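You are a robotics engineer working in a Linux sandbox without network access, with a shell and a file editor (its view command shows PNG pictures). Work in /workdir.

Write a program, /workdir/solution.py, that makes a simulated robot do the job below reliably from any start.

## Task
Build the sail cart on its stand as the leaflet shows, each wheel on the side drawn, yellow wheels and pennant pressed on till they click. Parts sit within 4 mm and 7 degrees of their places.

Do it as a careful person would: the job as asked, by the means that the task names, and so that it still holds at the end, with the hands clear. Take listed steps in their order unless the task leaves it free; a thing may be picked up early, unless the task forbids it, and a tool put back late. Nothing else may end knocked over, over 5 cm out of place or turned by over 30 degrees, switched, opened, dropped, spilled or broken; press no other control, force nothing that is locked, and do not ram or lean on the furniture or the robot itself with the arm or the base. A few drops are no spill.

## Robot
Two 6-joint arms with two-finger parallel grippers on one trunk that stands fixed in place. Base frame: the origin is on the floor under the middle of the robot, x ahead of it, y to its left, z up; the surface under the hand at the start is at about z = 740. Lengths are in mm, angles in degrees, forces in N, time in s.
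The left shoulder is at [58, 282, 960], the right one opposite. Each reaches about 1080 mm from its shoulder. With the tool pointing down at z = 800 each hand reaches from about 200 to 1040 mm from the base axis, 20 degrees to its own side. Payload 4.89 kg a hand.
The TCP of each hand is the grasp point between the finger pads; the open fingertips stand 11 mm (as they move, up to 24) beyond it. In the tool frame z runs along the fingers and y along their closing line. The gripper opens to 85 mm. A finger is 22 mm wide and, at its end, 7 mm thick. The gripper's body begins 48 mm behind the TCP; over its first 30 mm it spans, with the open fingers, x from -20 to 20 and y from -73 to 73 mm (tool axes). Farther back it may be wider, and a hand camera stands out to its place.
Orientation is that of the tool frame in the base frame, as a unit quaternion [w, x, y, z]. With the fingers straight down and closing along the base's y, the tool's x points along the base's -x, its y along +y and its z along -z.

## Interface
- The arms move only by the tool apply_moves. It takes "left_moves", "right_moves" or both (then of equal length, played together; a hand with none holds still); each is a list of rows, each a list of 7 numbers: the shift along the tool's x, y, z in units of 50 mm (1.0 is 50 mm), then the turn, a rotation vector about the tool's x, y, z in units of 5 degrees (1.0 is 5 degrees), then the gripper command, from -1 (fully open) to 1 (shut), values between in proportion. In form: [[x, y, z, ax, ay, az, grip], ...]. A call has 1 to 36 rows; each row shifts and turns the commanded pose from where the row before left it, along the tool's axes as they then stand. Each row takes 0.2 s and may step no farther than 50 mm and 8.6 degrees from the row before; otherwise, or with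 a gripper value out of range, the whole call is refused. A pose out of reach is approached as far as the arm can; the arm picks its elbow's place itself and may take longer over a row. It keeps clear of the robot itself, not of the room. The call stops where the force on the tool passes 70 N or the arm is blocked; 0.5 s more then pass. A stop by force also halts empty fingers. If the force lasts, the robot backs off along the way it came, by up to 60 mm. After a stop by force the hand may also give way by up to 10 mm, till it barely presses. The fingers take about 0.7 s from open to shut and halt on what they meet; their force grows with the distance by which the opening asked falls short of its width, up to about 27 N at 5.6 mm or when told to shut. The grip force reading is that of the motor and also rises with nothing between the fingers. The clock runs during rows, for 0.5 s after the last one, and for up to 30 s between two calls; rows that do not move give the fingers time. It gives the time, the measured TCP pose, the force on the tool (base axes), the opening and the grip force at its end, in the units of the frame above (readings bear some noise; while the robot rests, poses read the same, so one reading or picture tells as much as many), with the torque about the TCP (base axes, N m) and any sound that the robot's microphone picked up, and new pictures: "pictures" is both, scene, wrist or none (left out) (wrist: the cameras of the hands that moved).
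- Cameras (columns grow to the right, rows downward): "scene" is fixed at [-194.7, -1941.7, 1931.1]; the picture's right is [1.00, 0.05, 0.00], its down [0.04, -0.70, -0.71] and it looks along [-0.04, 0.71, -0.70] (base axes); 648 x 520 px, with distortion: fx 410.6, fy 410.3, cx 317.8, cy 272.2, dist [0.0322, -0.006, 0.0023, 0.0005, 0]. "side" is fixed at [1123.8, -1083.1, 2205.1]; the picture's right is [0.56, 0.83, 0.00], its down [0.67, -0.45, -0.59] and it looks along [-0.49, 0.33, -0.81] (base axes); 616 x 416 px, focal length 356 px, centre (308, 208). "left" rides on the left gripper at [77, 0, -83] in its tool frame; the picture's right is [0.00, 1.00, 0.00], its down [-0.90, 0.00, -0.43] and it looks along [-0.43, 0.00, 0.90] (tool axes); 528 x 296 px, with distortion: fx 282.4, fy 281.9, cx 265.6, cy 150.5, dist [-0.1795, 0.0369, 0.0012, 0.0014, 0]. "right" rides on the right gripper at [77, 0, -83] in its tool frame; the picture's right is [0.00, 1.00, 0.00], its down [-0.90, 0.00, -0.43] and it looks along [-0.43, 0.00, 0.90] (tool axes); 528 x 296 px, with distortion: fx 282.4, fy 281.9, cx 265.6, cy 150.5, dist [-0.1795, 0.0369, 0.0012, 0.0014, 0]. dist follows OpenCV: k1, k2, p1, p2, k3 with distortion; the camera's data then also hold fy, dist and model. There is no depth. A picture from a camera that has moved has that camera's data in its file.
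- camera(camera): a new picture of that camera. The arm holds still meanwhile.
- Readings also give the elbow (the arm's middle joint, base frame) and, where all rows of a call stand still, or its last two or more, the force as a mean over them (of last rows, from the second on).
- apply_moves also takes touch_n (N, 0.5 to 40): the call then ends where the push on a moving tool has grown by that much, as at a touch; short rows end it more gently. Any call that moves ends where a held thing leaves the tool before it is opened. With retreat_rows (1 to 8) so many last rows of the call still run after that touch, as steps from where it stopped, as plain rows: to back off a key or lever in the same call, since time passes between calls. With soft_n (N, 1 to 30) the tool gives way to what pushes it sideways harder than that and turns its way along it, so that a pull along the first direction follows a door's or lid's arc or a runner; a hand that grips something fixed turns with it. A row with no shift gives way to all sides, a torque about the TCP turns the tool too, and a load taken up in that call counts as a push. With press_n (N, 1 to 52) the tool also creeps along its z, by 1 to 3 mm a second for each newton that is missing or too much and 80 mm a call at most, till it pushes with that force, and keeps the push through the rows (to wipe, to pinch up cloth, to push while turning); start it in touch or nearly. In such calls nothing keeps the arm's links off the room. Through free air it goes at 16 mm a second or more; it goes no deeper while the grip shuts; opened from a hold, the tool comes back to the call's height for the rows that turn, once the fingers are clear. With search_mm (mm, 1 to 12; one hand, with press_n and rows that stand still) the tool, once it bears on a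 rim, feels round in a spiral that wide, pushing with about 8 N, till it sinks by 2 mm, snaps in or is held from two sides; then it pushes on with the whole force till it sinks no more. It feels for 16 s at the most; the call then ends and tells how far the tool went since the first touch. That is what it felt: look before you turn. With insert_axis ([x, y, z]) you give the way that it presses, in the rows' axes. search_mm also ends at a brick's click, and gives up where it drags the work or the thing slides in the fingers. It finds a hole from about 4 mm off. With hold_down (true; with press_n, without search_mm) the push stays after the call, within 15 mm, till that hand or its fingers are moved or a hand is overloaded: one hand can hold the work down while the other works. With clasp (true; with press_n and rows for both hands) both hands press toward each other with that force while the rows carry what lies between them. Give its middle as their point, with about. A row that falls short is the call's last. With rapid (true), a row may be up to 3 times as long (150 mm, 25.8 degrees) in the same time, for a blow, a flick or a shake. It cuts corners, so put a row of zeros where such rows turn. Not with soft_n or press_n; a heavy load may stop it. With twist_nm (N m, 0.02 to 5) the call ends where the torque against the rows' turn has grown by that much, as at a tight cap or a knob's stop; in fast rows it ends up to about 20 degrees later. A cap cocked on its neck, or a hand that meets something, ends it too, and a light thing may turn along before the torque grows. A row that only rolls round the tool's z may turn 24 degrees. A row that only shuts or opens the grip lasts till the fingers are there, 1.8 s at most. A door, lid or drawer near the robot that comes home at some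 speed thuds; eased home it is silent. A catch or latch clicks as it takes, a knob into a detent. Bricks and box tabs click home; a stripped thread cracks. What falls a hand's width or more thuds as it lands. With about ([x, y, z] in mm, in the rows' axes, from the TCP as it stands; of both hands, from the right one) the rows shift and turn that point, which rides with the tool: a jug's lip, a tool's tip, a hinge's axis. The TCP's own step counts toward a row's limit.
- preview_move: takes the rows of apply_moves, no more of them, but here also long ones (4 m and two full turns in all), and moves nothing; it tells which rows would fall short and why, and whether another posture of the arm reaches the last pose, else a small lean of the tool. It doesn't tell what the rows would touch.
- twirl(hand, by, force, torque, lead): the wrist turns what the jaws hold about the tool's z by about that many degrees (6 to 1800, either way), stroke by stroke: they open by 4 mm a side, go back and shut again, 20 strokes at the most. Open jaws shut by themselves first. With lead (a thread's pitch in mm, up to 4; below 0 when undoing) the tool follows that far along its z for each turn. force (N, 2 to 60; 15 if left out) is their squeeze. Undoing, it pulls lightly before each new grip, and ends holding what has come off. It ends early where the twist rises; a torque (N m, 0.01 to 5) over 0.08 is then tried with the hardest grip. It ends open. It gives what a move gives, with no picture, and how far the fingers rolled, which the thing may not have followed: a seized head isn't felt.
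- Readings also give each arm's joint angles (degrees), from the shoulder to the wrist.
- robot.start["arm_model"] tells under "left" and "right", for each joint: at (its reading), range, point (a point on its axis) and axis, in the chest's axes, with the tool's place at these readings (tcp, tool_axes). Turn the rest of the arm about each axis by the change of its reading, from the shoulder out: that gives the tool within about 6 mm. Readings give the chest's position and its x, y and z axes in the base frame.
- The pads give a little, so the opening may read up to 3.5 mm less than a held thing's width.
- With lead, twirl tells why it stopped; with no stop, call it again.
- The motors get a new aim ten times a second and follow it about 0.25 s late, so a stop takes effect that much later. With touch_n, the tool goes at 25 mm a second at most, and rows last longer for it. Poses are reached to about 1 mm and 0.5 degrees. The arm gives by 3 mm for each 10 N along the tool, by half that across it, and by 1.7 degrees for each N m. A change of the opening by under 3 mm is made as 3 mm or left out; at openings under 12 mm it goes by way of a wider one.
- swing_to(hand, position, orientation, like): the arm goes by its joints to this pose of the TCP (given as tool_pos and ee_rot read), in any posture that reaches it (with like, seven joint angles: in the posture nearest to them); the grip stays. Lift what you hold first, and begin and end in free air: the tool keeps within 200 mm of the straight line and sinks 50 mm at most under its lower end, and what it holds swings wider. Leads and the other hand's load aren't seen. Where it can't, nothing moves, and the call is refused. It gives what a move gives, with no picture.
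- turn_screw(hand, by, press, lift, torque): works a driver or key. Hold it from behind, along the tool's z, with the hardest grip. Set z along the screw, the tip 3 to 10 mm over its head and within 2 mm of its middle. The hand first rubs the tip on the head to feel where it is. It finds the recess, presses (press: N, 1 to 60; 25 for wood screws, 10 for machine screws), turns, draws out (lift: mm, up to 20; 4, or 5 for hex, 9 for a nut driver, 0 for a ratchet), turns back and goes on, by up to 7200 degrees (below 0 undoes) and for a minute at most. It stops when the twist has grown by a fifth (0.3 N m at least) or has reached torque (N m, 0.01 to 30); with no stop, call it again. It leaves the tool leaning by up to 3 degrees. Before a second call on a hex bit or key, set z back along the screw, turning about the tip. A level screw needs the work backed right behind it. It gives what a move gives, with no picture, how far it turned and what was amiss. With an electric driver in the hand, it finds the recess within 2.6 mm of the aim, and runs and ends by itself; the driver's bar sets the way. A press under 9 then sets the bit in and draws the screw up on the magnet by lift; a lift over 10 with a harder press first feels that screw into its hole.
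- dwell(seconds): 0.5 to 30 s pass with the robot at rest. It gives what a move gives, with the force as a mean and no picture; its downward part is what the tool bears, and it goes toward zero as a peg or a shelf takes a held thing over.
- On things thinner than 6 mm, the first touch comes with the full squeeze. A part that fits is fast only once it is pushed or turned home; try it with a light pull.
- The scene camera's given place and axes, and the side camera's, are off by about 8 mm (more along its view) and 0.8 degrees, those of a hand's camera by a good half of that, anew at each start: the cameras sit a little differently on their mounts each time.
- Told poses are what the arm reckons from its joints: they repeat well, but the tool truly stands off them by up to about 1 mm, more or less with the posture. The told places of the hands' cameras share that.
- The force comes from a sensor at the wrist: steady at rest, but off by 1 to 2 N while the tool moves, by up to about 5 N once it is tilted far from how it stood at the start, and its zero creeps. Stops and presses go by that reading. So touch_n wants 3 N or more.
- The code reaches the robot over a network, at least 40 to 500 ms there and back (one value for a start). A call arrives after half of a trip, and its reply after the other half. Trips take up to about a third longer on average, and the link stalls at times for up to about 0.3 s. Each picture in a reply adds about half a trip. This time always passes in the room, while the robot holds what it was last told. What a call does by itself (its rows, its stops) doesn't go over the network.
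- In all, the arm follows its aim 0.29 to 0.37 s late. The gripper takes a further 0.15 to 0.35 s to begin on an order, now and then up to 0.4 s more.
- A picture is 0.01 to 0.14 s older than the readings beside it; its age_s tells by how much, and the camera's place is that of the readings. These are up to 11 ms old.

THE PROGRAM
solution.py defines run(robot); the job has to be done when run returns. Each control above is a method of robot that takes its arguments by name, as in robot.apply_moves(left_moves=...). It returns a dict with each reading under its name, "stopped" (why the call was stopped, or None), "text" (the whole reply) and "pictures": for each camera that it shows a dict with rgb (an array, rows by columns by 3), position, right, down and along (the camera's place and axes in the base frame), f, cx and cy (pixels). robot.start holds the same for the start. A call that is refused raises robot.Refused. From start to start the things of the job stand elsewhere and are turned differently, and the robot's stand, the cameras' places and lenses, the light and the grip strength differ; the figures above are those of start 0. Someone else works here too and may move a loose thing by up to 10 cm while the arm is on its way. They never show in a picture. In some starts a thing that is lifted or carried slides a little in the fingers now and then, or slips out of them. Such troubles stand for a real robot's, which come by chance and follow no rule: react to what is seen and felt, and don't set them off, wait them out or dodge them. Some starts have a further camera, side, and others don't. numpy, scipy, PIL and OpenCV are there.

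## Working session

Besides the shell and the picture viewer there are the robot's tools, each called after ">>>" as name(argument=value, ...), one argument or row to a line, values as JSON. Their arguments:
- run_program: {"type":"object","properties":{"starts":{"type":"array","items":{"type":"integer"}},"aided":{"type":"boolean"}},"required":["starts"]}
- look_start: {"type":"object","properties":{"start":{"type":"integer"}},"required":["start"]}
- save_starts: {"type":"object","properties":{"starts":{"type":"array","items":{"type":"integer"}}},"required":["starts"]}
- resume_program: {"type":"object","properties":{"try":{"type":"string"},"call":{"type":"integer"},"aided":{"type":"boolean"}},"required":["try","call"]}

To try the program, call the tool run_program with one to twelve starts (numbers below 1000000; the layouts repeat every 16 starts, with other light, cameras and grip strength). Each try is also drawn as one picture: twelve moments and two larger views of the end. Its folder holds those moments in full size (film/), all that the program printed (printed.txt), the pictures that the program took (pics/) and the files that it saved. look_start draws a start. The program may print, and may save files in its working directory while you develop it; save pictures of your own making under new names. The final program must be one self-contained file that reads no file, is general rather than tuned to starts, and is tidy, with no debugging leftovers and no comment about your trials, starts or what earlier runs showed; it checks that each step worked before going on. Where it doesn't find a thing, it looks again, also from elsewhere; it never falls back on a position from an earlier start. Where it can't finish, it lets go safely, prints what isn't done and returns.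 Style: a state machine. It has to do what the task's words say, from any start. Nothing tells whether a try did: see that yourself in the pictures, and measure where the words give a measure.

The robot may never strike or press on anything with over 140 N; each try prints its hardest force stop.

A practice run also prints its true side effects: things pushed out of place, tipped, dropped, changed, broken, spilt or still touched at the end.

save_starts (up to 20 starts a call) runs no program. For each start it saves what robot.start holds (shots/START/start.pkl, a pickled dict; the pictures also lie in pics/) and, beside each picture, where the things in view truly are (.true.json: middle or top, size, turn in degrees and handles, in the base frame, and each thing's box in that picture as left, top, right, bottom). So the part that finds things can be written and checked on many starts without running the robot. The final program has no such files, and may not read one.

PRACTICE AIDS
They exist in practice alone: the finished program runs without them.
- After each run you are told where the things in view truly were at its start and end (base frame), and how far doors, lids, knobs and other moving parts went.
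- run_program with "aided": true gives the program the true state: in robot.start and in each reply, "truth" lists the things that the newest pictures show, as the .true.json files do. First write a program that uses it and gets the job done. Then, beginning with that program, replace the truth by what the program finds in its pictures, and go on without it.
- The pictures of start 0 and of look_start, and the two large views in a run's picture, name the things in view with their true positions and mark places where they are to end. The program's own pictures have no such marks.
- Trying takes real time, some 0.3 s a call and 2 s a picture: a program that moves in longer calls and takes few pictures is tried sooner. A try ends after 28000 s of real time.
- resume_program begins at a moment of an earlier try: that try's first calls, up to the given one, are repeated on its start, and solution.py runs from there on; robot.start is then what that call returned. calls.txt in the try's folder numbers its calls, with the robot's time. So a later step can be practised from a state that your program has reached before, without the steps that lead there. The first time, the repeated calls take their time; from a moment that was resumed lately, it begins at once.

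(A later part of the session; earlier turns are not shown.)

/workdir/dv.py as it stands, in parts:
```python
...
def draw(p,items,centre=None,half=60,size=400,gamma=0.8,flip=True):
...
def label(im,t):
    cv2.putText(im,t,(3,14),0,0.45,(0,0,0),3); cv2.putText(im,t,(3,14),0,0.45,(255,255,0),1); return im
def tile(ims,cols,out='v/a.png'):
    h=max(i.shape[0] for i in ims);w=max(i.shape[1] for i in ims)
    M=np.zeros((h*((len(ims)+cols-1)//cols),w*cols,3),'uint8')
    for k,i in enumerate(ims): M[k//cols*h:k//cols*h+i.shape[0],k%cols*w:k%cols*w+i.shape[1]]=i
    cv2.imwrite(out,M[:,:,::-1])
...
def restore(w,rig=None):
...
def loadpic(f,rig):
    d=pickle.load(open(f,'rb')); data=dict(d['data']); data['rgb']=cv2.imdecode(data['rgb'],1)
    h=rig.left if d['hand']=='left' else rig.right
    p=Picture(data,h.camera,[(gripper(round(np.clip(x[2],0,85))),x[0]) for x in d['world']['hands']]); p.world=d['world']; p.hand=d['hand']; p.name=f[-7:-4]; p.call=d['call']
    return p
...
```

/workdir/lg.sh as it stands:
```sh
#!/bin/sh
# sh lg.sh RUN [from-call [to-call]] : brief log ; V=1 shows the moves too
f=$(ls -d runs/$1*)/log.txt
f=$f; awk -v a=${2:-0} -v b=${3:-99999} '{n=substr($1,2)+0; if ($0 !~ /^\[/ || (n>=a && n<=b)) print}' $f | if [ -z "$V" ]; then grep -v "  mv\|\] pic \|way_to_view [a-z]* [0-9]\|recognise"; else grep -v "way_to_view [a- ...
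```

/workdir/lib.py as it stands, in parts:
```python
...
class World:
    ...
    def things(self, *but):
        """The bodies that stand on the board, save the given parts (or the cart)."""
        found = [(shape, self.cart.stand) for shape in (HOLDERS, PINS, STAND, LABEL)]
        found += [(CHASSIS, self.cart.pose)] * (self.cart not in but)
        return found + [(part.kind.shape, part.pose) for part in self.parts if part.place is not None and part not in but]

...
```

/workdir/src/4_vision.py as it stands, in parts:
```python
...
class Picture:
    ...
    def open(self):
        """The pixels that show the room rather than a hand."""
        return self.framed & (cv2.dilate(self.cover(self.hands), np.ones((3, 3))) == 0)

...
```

```bash
cd /workdir; V=1 sh lg.sh 011_start1/ 56 | uniq | head -30; sh lg.sh 011_start10 70 | uniq | grep -v "STATE \(choose\|inspect\|pick\|carry\|release\|insert\)"
```

```text
[73] relocate axle 0.80 [633.9 85.4 780.3] z[ 1. -0. 0.01] x[0. 1. 0.01] (0.2s)
[73] moved [ 0.06 0.14 -0.28] [-0.02 -0.27 -0.04] [27, 28, 29]
[82] STATE enter axle#0
[83] short [73.2 0.29 -0.28] of 78.5
[84] short [ 0.4 -0.11 0.22] of 78.5
[86] STATE check axle#0
[89] relocate axle 0.85 [721.5 85.2 780.1] z[1. 0.02 0.01] x[ 0.02 -1. -0.02] (0.1s)
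[89] moved [-0.57 0.04 -0.31] [ 0. -0.56 0.41] [30, 31]
[89] check True [-0.22 0.64 -1.09 0.5 -0.43 -0. ] cart [-0.48 -0.03 0.1 0.25 0.14 0.45]
[94] relocate axle 0.80 [764.5 517.3 750.8] z[-0. -0. 1.] x[ 1. -0. 0.] (0.3s)
[94] moved [-0.25 -0.02 0.08] [-0.01 0.07 0. ] [32, 33]
[94] plan_pick axle l (1, 12, 0) w5 z[-0.3 0. -1. ] c0.2 lean15 (0.8s)
[97] relocate axle 0.80 [764.6 517.2 750.8] z[-0. -0.01 1. ] x[ 1. -0.06 0. ] (0.1s)
[97] moved [ 0.06 -0.07 -0.02] [ 0.17 -0.08 0. ] [34, 32, 33]
[101] plan_carry axle ('l (1, 12, 0) w5 z[-0.1 -0.2 -1. ] c0.0 lean15', 'r (0, 9, 0) w52 z[0.9 0. 0.5] c0.2 lean30') (0.7s)
[102] STATE hand_over axle#1
[106] relocate axle 0.79 [820.1 -13.8 791.8] z[0.37 0.88 0.29] x[-0.92 0.32 0.21] (0.6s)
[106] moved [-0.06 0.07 -0.24] [0.25 0.95 0.07] [35, 36]
[106] plan_carry axle ('l (1, 12, 0) w5 z[-0.1 -0.2 -1. ] c0.0 lean60', 'r (0, 9, 0) w52 z[0.9 0. 0.5] c0.2 lean30') (0.7s)
[110] relocate axle 0.82 [820. -13.7 792.1] z[0.37 0.88 0.28] x[-0.92 0.31 0.23] (0.1s)
[110] moved [-0.29 -0.1 -0.38] [-0. -0.41 -0. ] [37, 38, 36]
[116] plan_carry axle ('r (0, 9, 0) w52 z[-0.4 -0.8 0.5] c0.2 lean30', None) (0.0s)
[117] STATE align axle#1
[123] relocate axle 0.81 [633.4 204. 780.8] z[ 1. 0.02 -0.01] x[-0.01 0.88 0.48] (0.1s)
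[123] moved [ 0.25 -0.07 -0.1 ] [-0.17 0.36 -0.29] [39, 40, 41]
[132] STATE enter axle#1
[133] short [73.48 0.69 0.51] of 78.5
[134] short [0.38 0.89 0.71] of 78.5
[136] STATE check axle#1
[139] relocate axle 0.83 [722.3 204.3 780.3] z[ 1. -0.01 0.02] x[-0.01 -1. -0.02] (0.1s)
[139] moved [-0.16 0.57 0.39] [-0. -0.61 -0.14] [42, 43]
[139] check True [ 0.06 0.64 -0.44 1.06 0.17 -0. ] cart [ 0.73 0.41 -0.19 0.26 0.14 -0.25]
[144] relocate bead 0.79 [766.5 399.1 750.4] z[-0. -0.02 1. ] x[ 1. -0.03 0. ] (0.2s)
[144] moved [-0.53 -0. -0.24] [ 0.15 -0.21 -0. ] [44, 45]
[144] plan_pick bead l (2, 2.5, 0) w14 z[ 0. 0. -1.] c0.6 lean1 (2.5s)
[147] relocate bead 0.82 [766.6 399.2 750.4] z[-0.01 -0.02 1. ] x[ 1. -0.03 0.01] (0.1s)
[147] moved [ 0. 0.02 -0.08] [ 0.07 -0.32 -0.01] [46, 44, 45]
[151] plan_carry bead ('l (2, 2.5, 0) w14 z[ 0. -0. -1.] c0.0 lean1', 'r (2, 7, 8.5) w14 z[1. 0. 0.] c0.5 lean15') (1.7s)
[152] STATE hand_over bead#2
[156] relocate bead 0.44 [827.4 -8. 793.7] z[-0.11 0.68 0.73] x[ 0.81 -0.36 0.46] (0.2s)
[156] moved [0. 0. 0.] [0. 0. 0.] [47, 48]
[156] TROUBLE the bead is not seen in the hand
[156] STATE recover bead#2
[157] plan_carry bead ('l (2, 2.5, 0) w14 z[ 0. -0. -1.] c0.0 lean47', 'r (2, 7, 8.5) w14 z[1. 0. 0.] c0.5 lean15') (1.8s)
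[158] STATE hand_over bead#2
[161] relocate bead 0.40 [826.7 -8.6 793.9] z[0.02 0.71 0.7 ] x[ 0.81 -0.43 0.41] (0.3s)
[161] moved [0. 0. 0.] [0. 0. 0.] [49, 50]
[161] TROUBLE the bead is not seen in the hand
[161] STATE recover bead#2
[162] plan_carry bead ('l (2, 2.5, 0) w14 z[ 0. -0. -1.] c0.0 lean47', 'r (2, 7, 8.5) w14 z[1. 0. 0.] c0.5 lean15') (1.7s)
[163] STATE hand_over bead#2
[166] relocate bead 0.44 [826.8 -8.2 793.9] z[-0.05 0.7 0.71] x[ 0.82 -0.38 0.43] (0.2s)
[166] moved [0. 0. 0.] [0. 0. 0.] [51, 52]
[166] TROUBLE the bead is not seen in the handawk: cmd. line:1: warning: command line argument `runs/011_start1/film' is a directory: skipped
awk: cmd. line:1: (FILENAME=runs/011_start1/film.png FNR=1) warning: Invalid multibyte data detected. There may be a mismatch between your data and your locale
grep: (standard input): binary file matches
awk: cmd. line:1: warning: command line argument `runs/011_start1/pics' is a directory: skipped
awk: cmd. line:1: fatal: cannot open file `runs/011_start1/solution.py/log.txt' for reading: Not a directory
```

```bash
cd /workdir; sed -i 's#f=$(ls -d runs/$1\*)/log.txt#f=runs/$1/log.txt#' lg.sh; V=1 sh lg.sh 011_start1 44 | uniq | head -34; cat > pv.py <<'E'
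# python3 pv.py RUN part-index pic... : zoomed pictures with the models as the program last had them (world of the NEXT picture if +)
from dv import *
import sys
d='runs/'+sys.argv[1]; k=int(sys.argv[2]); half=int(sys.argv[3]); ims=[]
for a in sys.argv[4:]:
    n,_,st=a.partition(':')
    w=pickle.load(open(f'{d}/p{int(st or n):03d}.pkl','rb'))['world']; rig=restore(w)
    p=loadpic(f'{d}/p{int(n):03d}.pkl',rig); part=rig.parts[k]
    c=part.centre if part.place is not None else part.last_seen
    items=[b for b in rig.things()]
    ims+= [label(draw(p,[],c,half,300),f'{n} {p.hand}'),draw(p,items+p.hands,c,half,300)]
tile(ims,4)
E
python3 pv.py 011_start10 2 50 47 48 49 50
```

```text
[44] pic 21 left
[44] relocate axle 0.84 [568.4 512.6 751.5] z[-0. -0. 1.] x[0.99 0.11 0. ] (0.2s)
[44] moved [ 0.6 0.3 -0.05] [-0.1 0.15 0. ] [20, 21]
[44] plan_pick axle l (1, 12, 0) w5 z[-0.3 0. -1. ] c0.2 lean15 (3.0s)
[44] STATE pick axle#0
[45] mv l 1 [615.48 437.71 843.81] err [0.16 0.15 0.06] 0.2 F [-0.5 -0.3 -0.2] op 18.8
[46] mv l 21 [576.58 521.71 848.51] err [-0.06 -0.43 0.19] 0.3 F [-0.6 0.6 -0.4] op 18.8
[47] pic 22 left
[47] relocate axle 0.83 [568.3 512.4 751.5] z[-0. -0. 1.] x[0.99 0.11 0. ] (0.2s)
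[47] moved [-0.06 -0.13 -0.06] [-0.02 -0.05 -0. ] [22, 20, 21]
[48] mv l 3 [572.08 517.41 823.21] err [-0.13 0.4 0.09] 0.3 F [-0.7 0.6 -0.5] op 18.8
[49] mv l 5 {'touch_n': 8} [570.18 515.01 811.51] err [-0.04 0.32 -0. ] 0.3 F [-0.5 0.4 0.2] op 18.8
[50] mv l 1 [570.18 515.01 811.51] err [-0.04 0.32 -0. ] 0.3 F [-0.6 0.3 0.1] op 4.8
[51] mv l 4 [569.88 514.61 831.51] err [-0.34 -0.08 -0. ] 0.3 F [-0.5 1.3 -0.8] op 4.8
[51] STATE carry axle#0
[51] plan_carry axle ('l (1, 12, 0) w5 z[-0.2 -0.2 -1. ] c0.0 lean15', 'r (0, 9, 0) w52 z[0.9 0. 0.5] c0.2 lean30') (0.7s)
[52] mv l 30 [709.68 397.31 812.61] err [-0.04 0.58 -0.57] 0.2 F [-2.2 3.4 -0.2] op 4.8
[52] STATE hand_over axle#0
[53] pic 23 left
[54] mv r 27 [660.22 323.49 886.85] err [ 1.69 -0.48 0.28] 0.3 F [ 0.2 -0.3 0. ] op 85.2
[55] pic 24 right
[55] relocate axle 0.77 [667.8 359.1 792.4] z[0.69 0.66 0.3 ] x[-0.4 0. 0.92] (0.5s)
[55] moved [0.01 0.02 0.1 ] [0.14 1.07 0.03] [23, 24]
[55] plan_carry axle ('l (1, 12, 0) w5 z[-0.2 -0.2 -1. ] c0.0 lean60', 'r (0, 9, 0) w52 z[0.9 0. 0.5] c0.2 lean30') (0.7s)
[56] mv r 1 [660.32 323.29 886.85] err [ 0.95 -0.44 0.14] 0.1 F [ 0.3 -0.2 0.1] op 62.0
[57] mv r 22 [661.92 324.39 824.15] err [ 1.92 -0.56 0.75] 0.1 F [1. 0.4 0.4] op 62.5
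[58] pic 25 right
[59] pic 26 left
[59] relocate axle 0.79 [668. 359.1 792.7] z[0.69 0.66 0.3 ] x[-0.41 0.02 0.91] (0.7s)
[59] moved [-0.09 -0.05 -0.28] [ 0.1 -0.22 0.03] [25, 26, 24]
[60] mv r 3 [666.62 342.99 809.35] err [ 0.52 -0.62 -0.28] 0.3 F [0.8 0.2 0.5] op 62.0
[61] mv r 6 {'touch_n': 5} [669.82 353.79 801.65] err [ 0.31 -0.6 0.28] 0.3 F [0.9 0.1 0.2] op 62.0
[62] mv r 1 [669.62 353.69 801.75] err [ 0.11 -0.7 0.38] 0.2 F [ 0.7 -0.1 0.5] op 51.5
[63] mv l 1 [709.78 397.31 812.61] err [ 0.08 0.29 -0.29] 0.2 F [-1.7 3.8 1. ] op 16.0
```

View /workdir/v/a.png

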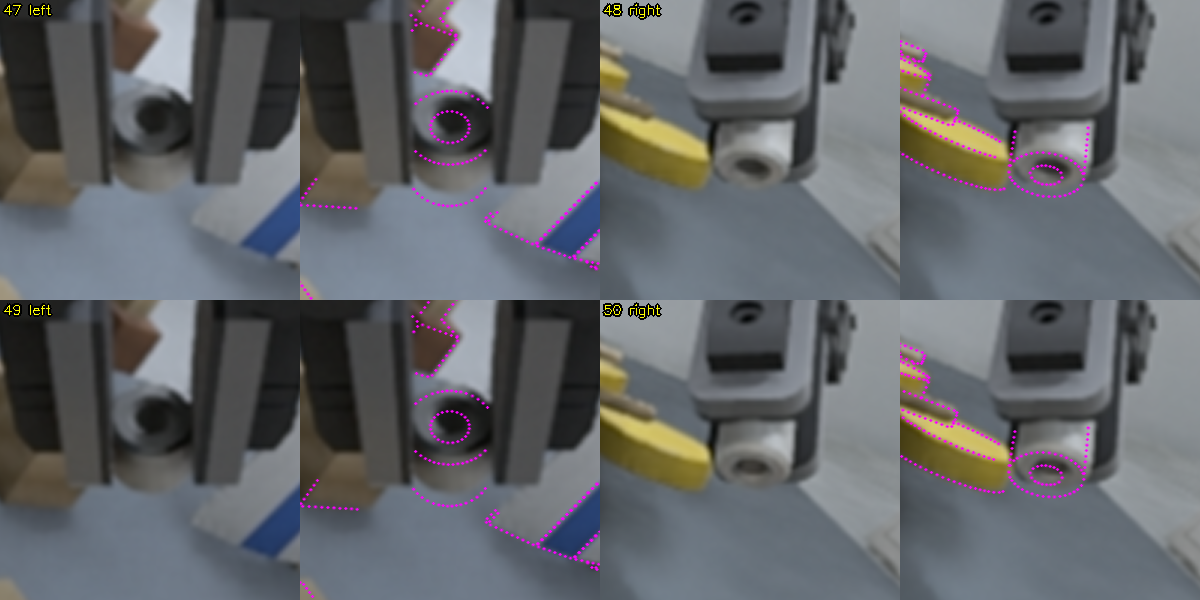

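```bash
cd /workdir; V=1 sh lg.sh 011_start13 206 226 | grep -v "mv l" | uniq; V=1 sh lg.sh 011_start1 63 70 | head
```

```text
[206] plan_carry pennant ('r (2, 8, 5.5) w2 z[-0.3 0. -1. ] c0.5 lean16', None) (0.0s)
[207] mv r 25 [ 720.67 -1.36 1003.02] err [-0.58 -0.07 0.79] 0.4 F [ 0.1 0.1 -0.6] op 2.0
[207] STATE align pennant#10
[209] pic 65 right
[211] pic 66 left
[213] pic 67 left
[213] relocate pennant 0.84 [721.6 23.1 977.1] z[-0.03 -0.02 1. ] x[-0. -1. -0.02] (0.1s)
[213] moved [-1.22 0.9 0.45] [-0.23 0.22 0.1 ] [65, 66, 67]
[214] mv r 3 [ 725.27 2.04 1001.82] err [ 0.27 -0.47 -0.21] 0.3 F [ 0. -0.1 0.2] op 2.0
[215] pic 68 right
[217] pic 69 left
[219] pic 70 left
[219] relocate pennant 0.86 [725.3 26.3 975.8] z[0. 0.01 1. ] x[-0. -1. 0.01] (0.1s)
[219] moved [ 0.42 0.15 -0.02] [-0.13 -0.18 0. ] [68, 69, 70]
[220] mv r 2 [ 721.77 2.94 1002.02] err [-0.11 -0.11 -0.18] 0.2 F [ 0.5 0.7 -0.5] op 2.0
[221] pic 71 right
[223] pic 72 left
[225] pic 73 left
[225] relocate pennant 0.85 [722.4 27.1 975.4] z[-0.01 0.01 1. ] x[ 0. -1. 0.01] (0.1s)
[225] moved [ 0.23 -0.09 0.02] [ 0.45 0.41 -0.18] [71, 72, 73]
[225] STATE insert pennant#10
 File "solution.py", line 1940, in run
 job.run()
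 ~~~~~~~^^
 File "solution.py", line 1504, in run
 state = state()
 File "solution.py", line 1907, in g
 return f(self)
 File "solution.py", line 1720, in enter
 raise SystemExit
SystemExit

[63] mv l 1 [709.78 397.31 812.61] err [ 0.08 0.29 -0.29] 0.2 F [-1.7 3.8 1. ] op 16.0
[64] mv l 6 [736.08 416.51 831.61] err [-0.23 0.1 -0.25] 0.0 F [-2. 3.3 -0.2] op 16.0
[64] STATE carry axle#0
[64] TROUBLE no free way for the left hand
[64] STATE recover axle#0
[64] STATE carry axle#0
[64] TROUBLE no free way for the left hand
[64] STATE recover axle#0
[64] STATE carry axle#0
[64] TROUBLE no free way for the left hand
```

```bash
cd /workdir; python3 pv.py 011_start13 10 60 65:68 66:68 67:68 68:71 69:71 70:71 71 72 73 >/dev/null; python3 - <<'E'
import cv2
a=cv2.imread('/workdir/v/a.png'); cv2.imwrite('/workdir/v/a.png',a[:1200])
E
```

```text
(no output)
```

View /workdir/v/a.png

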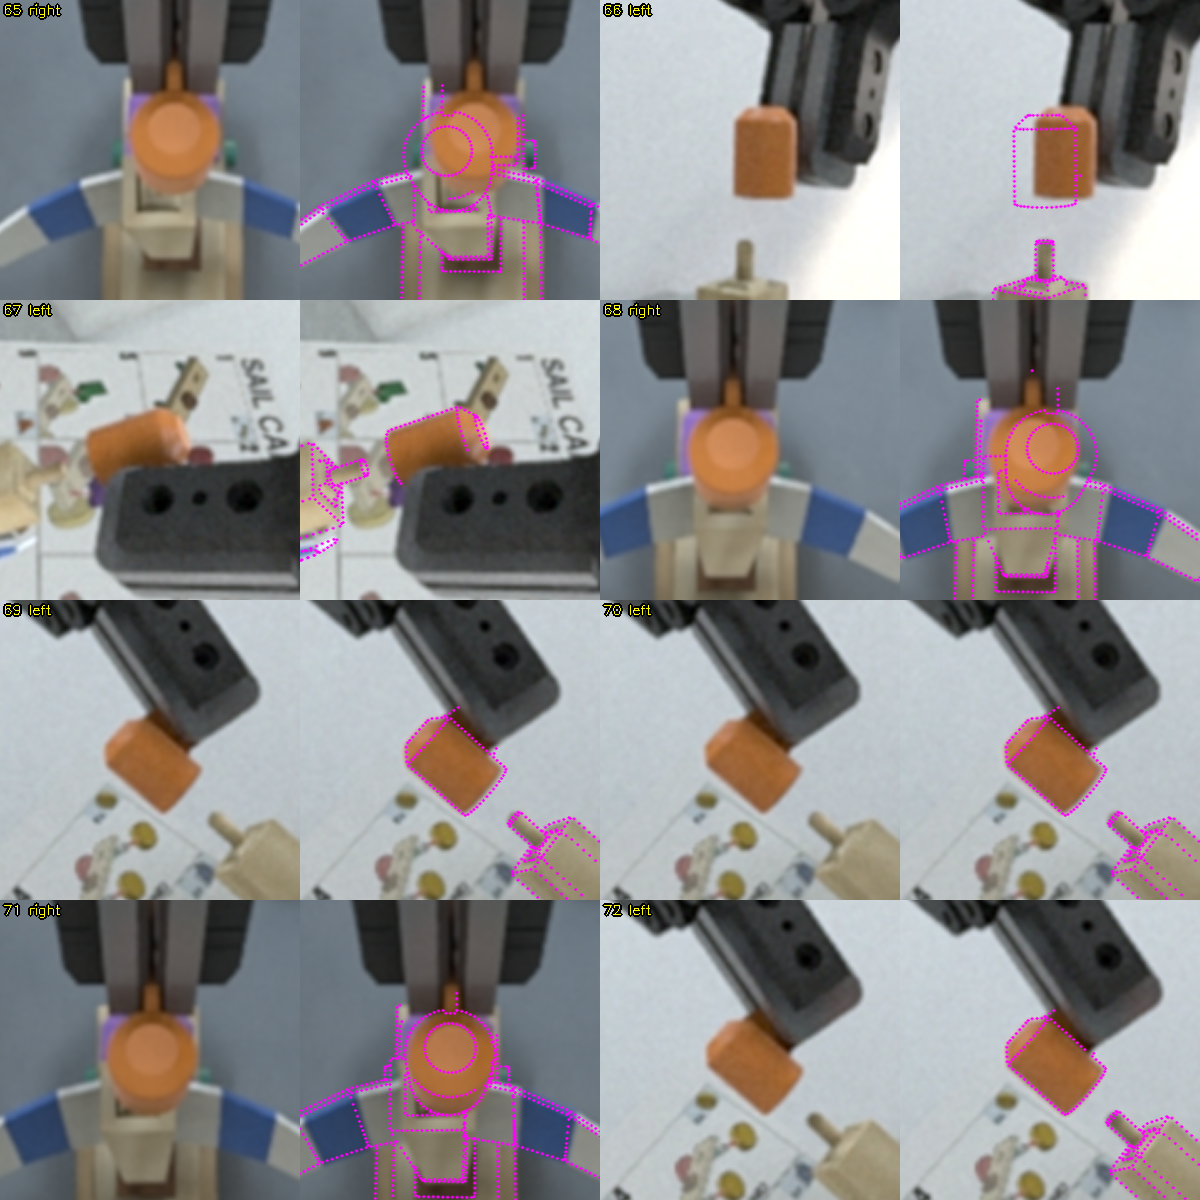

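```bash
cd /workdir && wc -l src/*.py && cat src/1_geo.py src/2_models.py
```

```text
   214 src/1_geo.py
   169 src/2_models.py
    63 src/3_kin.py
   322 src/4_vision.py
   262 src/5_world.py
   218 src/6_grasp.py
   232 src/7_rig.py
   299 src/8_job.py
   163 src/hooks.py
  1942 total
"""Builds the sail cart as its leaflet shows: axles, beads, yellow wheels, seat, nose, mast, sail, pennant.

Every thing is modelled by convex pieces. The hand cameras are calibrated on the chassis, and the models are
fitted to the edges in their pictures. A planner picks grasps, hand-overs and paths that keep clear of the rest.
The state machine at the end of the file runs the steps and checks each. Lengths are in mm, angles in degrees.
"""
from collections import namedtuple
from functools import cached_property, lru_cache

import cv2
import numpy as np
from scipy.spatial import ConvexHull
from scipy.spatial.transform import Rotation

# ---------------------------------------------------------------- geometry

X, Y, Z = np.eye(3)


def norm(v):
    return np.linalg.norm(v, axis=-1)


def unit(v):
    return np.asarray(v, float) / (norm(v)[..., None] + 1e-12)


def angle(a, b):
    return np.degrees(np.arccos(np.clip((unit(a) * unit(b)).sum(-1), -1, 1)))


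def turn(axis, degrees):
    return Rotation.from_rotvec(np.multiply.outer(degrees, axis), degrees=True).as_matrix()


def turn_onto(a, b):
    """The least turn that takes the direction a to b."""
    axis = np.cross(a, b)
    return turn(unit(axis if norm(axis) > 1e-6 else np.cross(a, (0.6, 0.8, 0.1))), angle(a, b))


def rotvec(R):
    return Rotation.from_matrix(R).as_rotvec(degrees=True)


def pose(position=(0, 0, 0), rotation=np.eye(3)):
    """One pose, or a stack of them, as 4 x 4 matrices."""
    T = np.zeros(np.broadcast_shapes(np.shape(position)[:-1], np.shape(rotation)[:-2]) + (4, 4))
    T[..., :3, :3], T[..., :3, 3], T[..., 3, 3] = rotation, position, 1
    return T


def inv(T):
    return np.linalg.inv(T)


def apply(T, points):
    points = np.asarray(points, float)
    if points.ndim == 1:
        return T[..., :3, :3] @ points + T[..., :3, 3]
    return points @ np.swapaxes(T[..., :3, :3], -1, -2) + T[..., None, :3, 3]


def twist(v):
    """The pose for three shifts and three turns."""
    return pose(v[:3], turn(v[3:], 1))


def untwist(T):
    return np.concatenate([T[..., :3, 3], rotvec(T[..., :3, :3])], -1)


def box(x, y, z):
    return np.array([[a, b, c] for a in x for b in y for c in z], float)


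def ring(radius, z, n):
    a = np.arange(n) * 2 * np.pi / n
    radius *= 2 / (1 + np.cos(np.pi / n))
    return np.c_[radius * np.cos(a), radius * np.sin(a), np.full(n, z)]


def lathe(n, *profile):
    return np.vstack([ring(radius, z, n) for radius, z in profile])


def rectangle(x, y, z):
    return box(x, y, [z])[[0, 1, 3, 2]]


class Solid:
    """A convex piece of a thing: its corners, face planes and edges."""

    def __init__(self, points, colour=None, grain=3.):
        hull = ConvexHull(points)
        planes = hull.equations
        face = (np.abs(planes[:, None] - planes[None]).max(2) < 1e-5).argmax(1)
        self.colour, self.grain, self.volume = colour, grain, hull.volume
        self.points, self.planes = points[hull.vertices], planes[np.unique(face)]
        self.low, self.high = points.min(0), points.max(0)
        self.middle, self.radius = (self.low + self.high) / 2, norm(self.high - self.low) / 2
        self.edges = np.array([[*points[np.delete(hull.simplices[i], k)], planes[i, :3], planes[j, :3]]
                               for i, near in enumerate(hull.neighbors) for k, j in enumerate(near)
                               if i < j and face[i] != face[j]])

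    def heights(self, points):
        return points @ self.planes[:, :3].T + self.planes[:, 3]

    @cached_property
    def cloud(self):
        """Points all over the surface."""
        axes = [np.arange(a + 0.4, b + self.grain / 2, self.grain) for a, b in zip(self.low, self.high)]
        grid = np.stack(np.meshgrid(*axes), -1).reshape(-1, 3)
        heights = self.heights(grid)
        grid -= self.planes[heights.argmax(1), :3] * heights.max(1)[:, None]
        grid = grid[(np.abs(heights.max(1)) < self.grain / 2) & (self.heights(grid).max(1) < 0.05)]
        lines = [np.linspace(a, b, int(norm(b - a) / self.grain) + 2)[1:-1] for a, b, m, n in self.edges if m @ n < 0.8]
        return np.vstack([self.points, grid, *lines])

    def hides(self, eye, points, margin):
        """Which of the points the piece, grown by margin, hides from the eye."""
        sight, centre = points - eye, self.middle - eye
        nearest = np.clip(sight @ centre / (sight * sight).sum(1), 0, 1)[:, None] * sight
        hidden = norm(nearest - centre) < self.radius + 2 * max(margin, 0)
        if hidden.any():
            a, b = self.heights(eye) - margin, self.heights(points[hidden]) - margin
            t = a / (a - b + 1e-12)
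            enter, leave = np.where(b < a, t, 0).max(1), np.where(b >= a, t, 1).min(1)
            hidden[hidden] = (enter > 0) & (enter < np.minimum(leave, 1))
        return hidden


class Shape:
    """Convex pieces, and the rims of holes as (outline, face normal)."""

    def __init__(self, solids, rims=()):
        self.solids, self.rims = solids, rims
        self.middles, self.radii = np.array([s.middle for s in solids]), np.array([s.radius for s in solids])
        edges = [solid.edges for solid in solids]
        edges += [[[a, b, n, n] for a, b in zip(line, np.roll(line, 1, 0))] for line, n in rims]
        self.owner = np.concatenate([np.full(len(e), i) for i, e in enumerate(edges)])
        self.edges = np.vstack(edges)
        self.sharp = ((self.edges[:, 2] * self.edges[:, 3]).sum(1) < 0.8) | (self.owner >= len(solids))
        self.points = np.vstack([solid.points for solid in solids])
        self.low, self.high = self.points.min(0), self.points.max(0)
        self.middle, self.radius = (self.low + self.high) / 2, norm(self.high - self.low) / 2

    @cached_property
    def cloud(self):
        return np.vstack([solid.cloud for solid in self.solids])

    def gaps(self, points, cap):
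        """How far each point is outside the shape (never more than it truly is), up to cap."""
        result = np.full(len(points), float(cap))
        near = np.flatnonzero(((points > self.low - cap) & (points < self.high + cap)).all(1))
        for solid in self.solids if len(near) else ():
            outside = norm(np.maximum(np.maximum(solid.low - points[near], points[near] - solid.high), 0))
            close, outside = near[outside < cap], outside[outside < cap]
            gap = np.maximum(solid.heights(points[close]).max(1), np.where(outside > 0, outside, -np.inf))
            result[close] = np.minimum(result[close], gap)
        return result

    def visible(self, eye, spacing):
        """Points on the edges seen from the eye: place, edge direction, outward side (of outlines), piece."""
        a, b, n0, n1 = self.edges.transpose(1, 0, 2)
        sight = eye - (a + b) / 2
        f0, f1 = (n0 * unit(sight)).sum(1), (n1 * unit(sight)).sum(1)
        outline = (f0 > 0) != (f1 > 0)
        keep = np.flatnonzero(outline | (self.sharp & (np.minimum(f0, f1) > 0.12)))
        seen = norm(np.cross(b - a, sight)) / norm(sight) ** 2
        count = np.round(seen[keep] / spacing + 0.3).astype(int)
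        e = np.repeat(keep, count)
        along = (np.arange(len(e)) - np.repeat(np.cumsum(count) - count, count) + 0.5) / np.repeat(count, count)
        points = a[e] + (b - a)[e] * along[:, None]
        free = np.ones(len(e), bool)
        for i, solid in enumerate(self.solids):
            free &= (self.owner[e] == i) | ~solid.hides(eye, points, -0.1)
        e = e[free]
        return points[free], unit(b - a)[e], (n0 + n1)[e] * outline[e, None], self.owner[e]


def gaps(points, bodies, cap=20.):
    """How far each point is from the nearest of the bodies, given as (shape, pose), up to cap."""
    flat = points.reshape(-1, 3)
    result = np.full(len(flat), float(cap))
    for shape, T in bodies:
        result = np.minimum(result, shape.gaps((flat - T[:3, 3]) @ T[:3, :3], cap))
    return result.reshape(points.shape[:-1])


def clearance(shape, poses, bodies, cap=6.):
    """The least gap, up to cap, between the bodies and a shape at each of its poses; coarse pieces count as nearer."""
    least = np.full(len(poses), float(cap))
    for body, T in bodies:
        local = inv(T) @ poses
        middles = apply(local, shape.middles)
        near = norm(np.maximum(np.maximum(body.low - middles, middles - body.high), 0)) < shape.radii + cap + 6
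        for i in np.flatnonzero(near.any(0)):
            solid, which = shape.solids[i], near[:, i] & (least > -3)
            points, allowance = apply(local[which], solid.cloud), (solid.grain - 3) / 1.5
            gap = body.gaps(points.reshape(-1, 3), cap + allowance).reshape(points.shape[:2]).min(1) - allowance
            least[which] = np.minimum(least[which], gap)
    return least


def hidden(eye, points, bodies, margin=0.):
    """Which of the points the bodies hide from the eye."""
    result = np.zeros(len(points), bool)
    for shape, T in bodies:
        back = inv(T)
        local_eye, local = apply(back, eye), apply(back, points)
        for solid in shape.solids:
            result |= solid.hides(local_eye, local, margin)
    return result


# ---------------------------------------------------------------- the hand, the board and the parts

TABLE_Z, BOARD_Z, DECK_Z = 740., 751., 799.
CAMERA = pose((77, 0, -83), turn(Y, -25.5) @ turn(Z, 90))
DOWN = turn(Y, 180)
ACROSS = turn(X, -90)


def fingertip(opening):
    """How far the fingertips stand beyond the TCP."""
    return np.sqrt(57.3 ** 2 - (opening / 2 - 5.1) ** 2) - 32.8


def link(half_width, radius, *joints):
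    return np.vstack([ring(radius, 0, 8)[:, [2, 0, 1]] + (x, y, z) for y, z in joints for x in (-half_width, half_width)])


@lru_cache(None)
def pads(opening):
    h, t = opening / 2, fingertip(opening)
    return Shape([Solid(box((-11, 11), (s * h, s * (h + 6.7)), (t - 37.5, t))) for s in (-1, 1)])


@lru_cache(None)
def knuckles(opening):
    h, t = opening / 2, fingertip(opening)
    crank = np.radians(34) - np.arcsin((h - 5.1) / 57.3)
    drive = (30.6 + 31.7 * np.cos(crank), 31.7 * np.sin(crank) - 83.5)
    pieces = [(box((-7.5, 7.5), (h + 6.7, h + 13.5), (t - 40, t - 4)), 3.),
              (link(14, 6.5, (h + 7.7, t - 45), (h + 25.6, t - 50.8), drive, (30.6, -83.5)), 6.),
              (link(19.5, 6, (h + 7.7, t - 45), (13.2, -77.5)), 6.)]
    return Shape([Solid(points * (1, s, 1), grain=grain) for points, grain in pieces for s in (-1, 1)])


HOUSING = [Solid(np.vstack([box((-20, 20), (-20, 20), [-48]), box((-20, 20), (-43, 43), (-72, -95))]), grain=6.),
           Solid(lathe(12, (39, -82), (40, -200)), grain=12.),
           Solid(box((-57, -35), (-20, 20), (-123, -82)), grain=8.),
           Solid(apply(CAMERA, box((-18, 18), (-14, 14), (-33, -4))), grain=6.),
           Solid(link(6, 6, (35, -124), (78, -104))[:, [1, 0, 2]], grain=8.)]


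@lru_cache(None)
def gripper(opening):
    return Shape(pads(opening).solids + knuckles(opening).solids + HOUSING)


def spread(width, room=7):
    """The opening with which the fingers go round a thing of this width."""
    return int(max(round(width + 2 * room), 16))


# The cart's frame lies in the middle of the deck's top, x towards the nose, y to the yellow wheels' side.
AXLE_X, AXLE_Z, SEAT_X, NOSE_X, MAST_X, MAST_Z = (60., -60.), -18., -50., 68., 18., -8.
DECK = Solid(box((-90, 90), (-22, 22), (-12, 0)), 'wood')
SOCKET = Solid(box((6, 30), (-12, 12), (0, 12)), 'brown')
TUBES = [Solid(lathe(20, (6.5, -28), (6.5, 28)) @ ACROSS.T + (x, 0, AXLE_Z), 'teal') for x in AXLE_X]
CHASSIS = Shape([DECK, SOCKET, *TUBES],
                [(rectangle((13.75, 22.25), (-4.25, 4.25), 12), Z), (rectangle((-60.3, -39.7), (-5.25, 5.25), 0), Z),
                 (rectangle((62.75, 73.25), (-10.3, 10.3), 0), Z)])
STAND = Shape([Solid(box((-40, 40), (-30, 30), (-48, -7)), 'wood')])
CHASSIS_ON_STAND = Shape(CHASSIS.solids + STAND.solids, CHASSIS.rims)
BOARD = Shape([Solid(box((-420, 420), (-170, 170), (-59, -48)))])
TABLE = Shape([Solid(box((-640, 640), (-210, 600), (-100, -59)))])
HOLDERS = Shape([Solid(box((173, 207), (-94, -66), (-48, -38)), 'wood'), Solid(box((256, 284), (-97, -63), (-48, -38)), 'wood'),
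                 Solid(box((177, 203), (87, 113), (-48, -27)), 'wood')])
PINS = Shape([Solid(box((x - r, x + r), (y - r, y + r), (-48, top)), 'wood')
              for x, y, r, top in [(355, -80, 2.5, -41), (-297, 30, 2.5, -41), (-350, 30, 2.5, -41), (310, 70, 4, -20)]])
LABEL = Shape([Solid(box((-57, 57), (-168, -145), (-49, -47.9)), 'white')])
LEAFLET = Shape([Solid(np.vstack([box((-290, 290), (190, 430), [-59]), box((-290, 290), (325, 430), [215])]))])
WALL = Shape([Solid(box((-760, -670), (-900, 600), (-100, 700)))])
MAST_HOME, SAIL_HOME = pose((190, 100, -48)), pose((310, 70, -48), turn(Z, -90))


Grasp = namedtuple('Grasp', 'tool width cost fit_cost family')


class Kind:
    """A kind of part: its shape, the colour to find it by, how it goes in, and where it may be gripped.

    It goes in by travel along its own z, and mouth is the point that meets its partner first. A site is (middle of
    the contact, closing axis, width, cost to carry by, cost to fit by, holds), and a hold is (how far the contact
    is behind the fingertips, how far off the pads' middle, cost).
    """

    def __init__(self, name, shape, colour, travel=0., mouth=0., sites=(), turns=1):
        self.name, self.shape, self.colour, self.sites, self.is_round = name, shape, colour, sites, turns > 4
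        self.travel, self.mouth = travel, mouth * Z
        self.spins = pose(rotation=turn(Z, np.arange(turns) * 360 / turns))
        self.colours = sorted({solid.colour for solid in shape.solids} - {None})
        self.points = shape.cloud[::len(shape.cloud) // 30]
        self.centre = np.average([s.points.mean(0) for s in shape.solids], 0, [s.volume for s in shape.solids])

    @cached_property
    def rests(self):
        """The directions, in the part's frame, that can point up while it lies still; upright comes first."""
        hull, ups = Solid(self.shape.points), [Z]
        heights = hull.heights(self.centre)
        for plane, height in sorted(zip(hull.planes, heights), key=lambda face: -face[1]):
            up = -plane[:3]
            up = np.array([np.hypot(*up[:2]), 0, up[2]]) if self.is_round else up
            if hull.heights(self.centre - plane[:3] * height).max() < 0.3 and angle(ups, up).min() > 14:
                ups.append(up)
        return np.array(ups)

    @cached_property
    def grasps(self):
        """The ways to grip the part, leaving out those that differ only by one of its spins."""
        found = []
        for site, (middle, closing, width, carry_cost, fit_cost, holds) in enumerate(self.sites):
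            closing = unit(closing)
            first = unit(np.cross(closing, X if abs(closing[1]) > 0.5 else Y))
            for y in (closing,) if len(self.spins) > 1 and not closing[2] else (closing, -closing):
                for z in turn(y, np.arange(0, 360, 15)) @ first:
                    x = np.cross(y, z)
                    for depth, offset, cost in holds:
                        for side in {offset, -offset}:
                            G = pose(middle - z * (fingertip(width) - depth) - x * side, np.c_[x, y, z])
                            cloud = apply(inv(G), self.shape.cloud)
                            if (gripper(round(width + 3.4)).gaps(cloud, 2).min() > 1.2 and all(
                                    gripper(spread(width)).gaps(cloud + Z * back, 3).min() > 2 for back in (0, 15, 30))):
                                found.append(Grasp(G, round(width), carry_cost + cost, fit_cost, (site, depth, offset)))
        return found


def sail_panels():
    x = np.array([-9.4, -0.3, 5.5, 8.5, 8.5, 5.5, -0.3, -9.4])
    low, high = np.linspace(-62.3, 62.3, 8), np.linspace(-44.1, 44.1, 8)
    return [Solid(np.array([[x[k] - t, y[k], z] for k in (i, i + 1) for t in (0, 1.2) for y, z in ((low, 3.5), (high, 100.3))]),
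                  'blue' if i % 2 else None) for i in range(7)]


NEVER = np.inf
RIM_HOLDS, END_HOLDS, DEEP_HOLD = [(4.5, 0, 0.4), (9, 0, 0), (4.5, 6, 0.8)], [(2.5, 0, 0), (7, 8.5, 0)], [(12, 0, 0)]
CART = Kind('chassis', CHASSIS_ON_STAND, 'wood')
AXLE = Kind('axle', Shape([Solid(lathe(36, (25.8, 0.2), (25.8, 12.4)), 'red'), Solid(lathe(20, (6.8, 12.4), (6.8, 25)), 'red'),
                           Solid(lathe(12, (2.5, 25), (2.5, 104)), 'wood')]), 'red', 78.5, 104,
            [((0, 0, 6.3), Y, 52, 0, 0, RIM_HOLDS), *[((0, 0, z), Y, 5, cost, NEVER, DEEP_HOLD) for z, cost in ((48, 0), (68, 0), (88, 0.5))]], 24)
BEAD = Kind('bead', Shape([Solid(lathe(20, (6.9, 0.1), (6.9, 11.9)), 'white')], [(ring(3, 0.1, 12), -Z), (ring(3, 11.9, 12), Z)]),
            'white', -22, 0,
            [((0, 0, 6), Y, 14, 0, 0, [(4.5, 0, 0.2), (8, 0, 0), (4.5, 6, 0.6)]), *[((0, 0, z), Y, 14, 0.5, 0, END_HOLDS) for z in (2.5, 9.5)]], 24)
WHEEL = Kind('yellow wheel', Shape([Solid(lathe(36, (25.9, 0.3), (25.9, 12.7)), 'yellow')], [(ring(2.85, 0.3, 12), -Z)]), 'yellow', -9.5, 0,
             [((0, 0, 6.5), Y, 52, 0, 0, RIM_HOLDS), ((17, 0, 6.5), Z, 13, 0.1, NEVER, [(7, 0, 0)])], 24)
SEAT = Kind('seat', Shape([Solid(box((-18, 18), (-17, 17), (0, 11.7)), 'green'), Solid(box((-10, 10), (-5, 5), (-8.7, 0)), 'green'),
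                           Solid(np.vstack([box((-17.7, -10.9), (-17, 17), [11.7]), box((-24, -17.4), (-17, 17), [38])]), 'green')]),
            'green', -9, -9,
            [((-3, 0, 7), Y, 34, 0, 0, [(4.5, 0, 0), (9, 0, 0)]), ((-18.3, 0, 28), (0.97, 0, 0.24), 6.5, 0.6, 0.3, [(8, 0, 0)]),
             ((-17.5, 0, 26), Y, 34, 1.2, 0.3, [(6, 0, 0)]), ((8, 0, 1.5), Z, 20.5, 1.5, NEVER, [(6, 0, 0)])])
NOSE = Kind('nose', Shape([Solid(np.vstack([box((-16, 7.8), (-19, 19), (0, 18)), box([34.2], (-5, 5), (0, 4.7))]), 'purple'),
                           Solid(box((-4.9, 4.9), (-10, 10), (-9, 0)), 'purple')]), 'purple', -9, -9,
            [((-3, 0, 9), Y, 38, 0, 0, [(6, 0, 0), (11, 0, 0.1)]), ((0, 0, 4.5), Z, 27, 1, NEVER, [(8, 0, 0)]),
             ((9.1, 0, 2.5), X, 50, 3, NEVER, [(5, 0, 0)]), ((0, 0, -5), Y, 20, 1.5, NEVER, [(3, 0, 0), (8, 8, 0)])])
MAST = Kind('mast', Shape([Solid(np.vstack([box((-4, 4), (-4, 4), (0, 166.5)), box((-3, 3), (-3, 3), [169.8])]), 'timber'),
                           Solid(box((-8, 8), (-8, 8), (36, 47)), 'timber'), Solid(lathe(12, (1.95, 169.8), (1.95, 178)), 'timber')]),
            'timber', MAST_Z - 12, 0,
            [((0, 0, z), Y, 8, cost, 0, DEEP_HOLD) for z, cost in ((16, 1), (70, 0), (105, 0), (150, 0.2))], 4)
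SAIL = Kind('sail', Shape([Solid(box((-7.5, 7.5), (-7.5, 7.5), (0, 120)), 'wood'), *sail_panels()],
                          [(rectangle((-4.4, 4.4), (-4.4, 4.4), 120), Z), (rectangle((-4.4, 4.4), (-4.4, 4.4), 0), -Z)]), 'blue', -131, 0,
            [((0, 0, 112), Y, 15, 0, 0, [(9, 0, 0), (6, 4, 0.3), (12, 4, 0.1)]), ((0, 0, 112), X, 15, 0.3, 0, [(9, 0, 0), (6, 4, 0.3)]),
             *[((-3, 0, z), Y, 15, 1, 0, [(5, 0, 0)]) for z in (30, 70)]])
PENNANT = Kind('pennant', Shape([Solid(lathe(20, (6.9, 0), (6.9, 17), (3.8, 20)), 'orange'),
                                 Solid(np.array([[x, y, z] for y in (-1, 1) for x, z in ((6, 3.5), (6, 18), (32.5, 11))], float), 'orange')],
                                [(ring(2.3, 0, 12), -Z)]), 'orange', -8, 0,
               [((0, 0, 10), Z, 20, 0.5, NEVER, [(4, 0, 0), (4, 5, 0.1)]),
                ((0, 0, 10), Y, 14, 0, 0, [(6, 0, 0), (6, 4.5, 0.2)]), ((15, 0, 11), Y, 2, 0.4, 0, [(5.5, 0, 0), (8, 5.5, 0)])])
PRESSES = [Grasp(pose(rotation=turn(Y, slant)) @ pose((11 * np.sign(slant), 0, -fingertip(0))), 0, 0.5 * (abs(slant) > 50), 0, slant)
           for slant in (0, -30, 30, -45, 45, -60, 60, -75, 75)]
BEAD.spins = np.vstack([BEAD.spins, BEAD.spins @ pose((0, 0, 12), DOWN)])
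```

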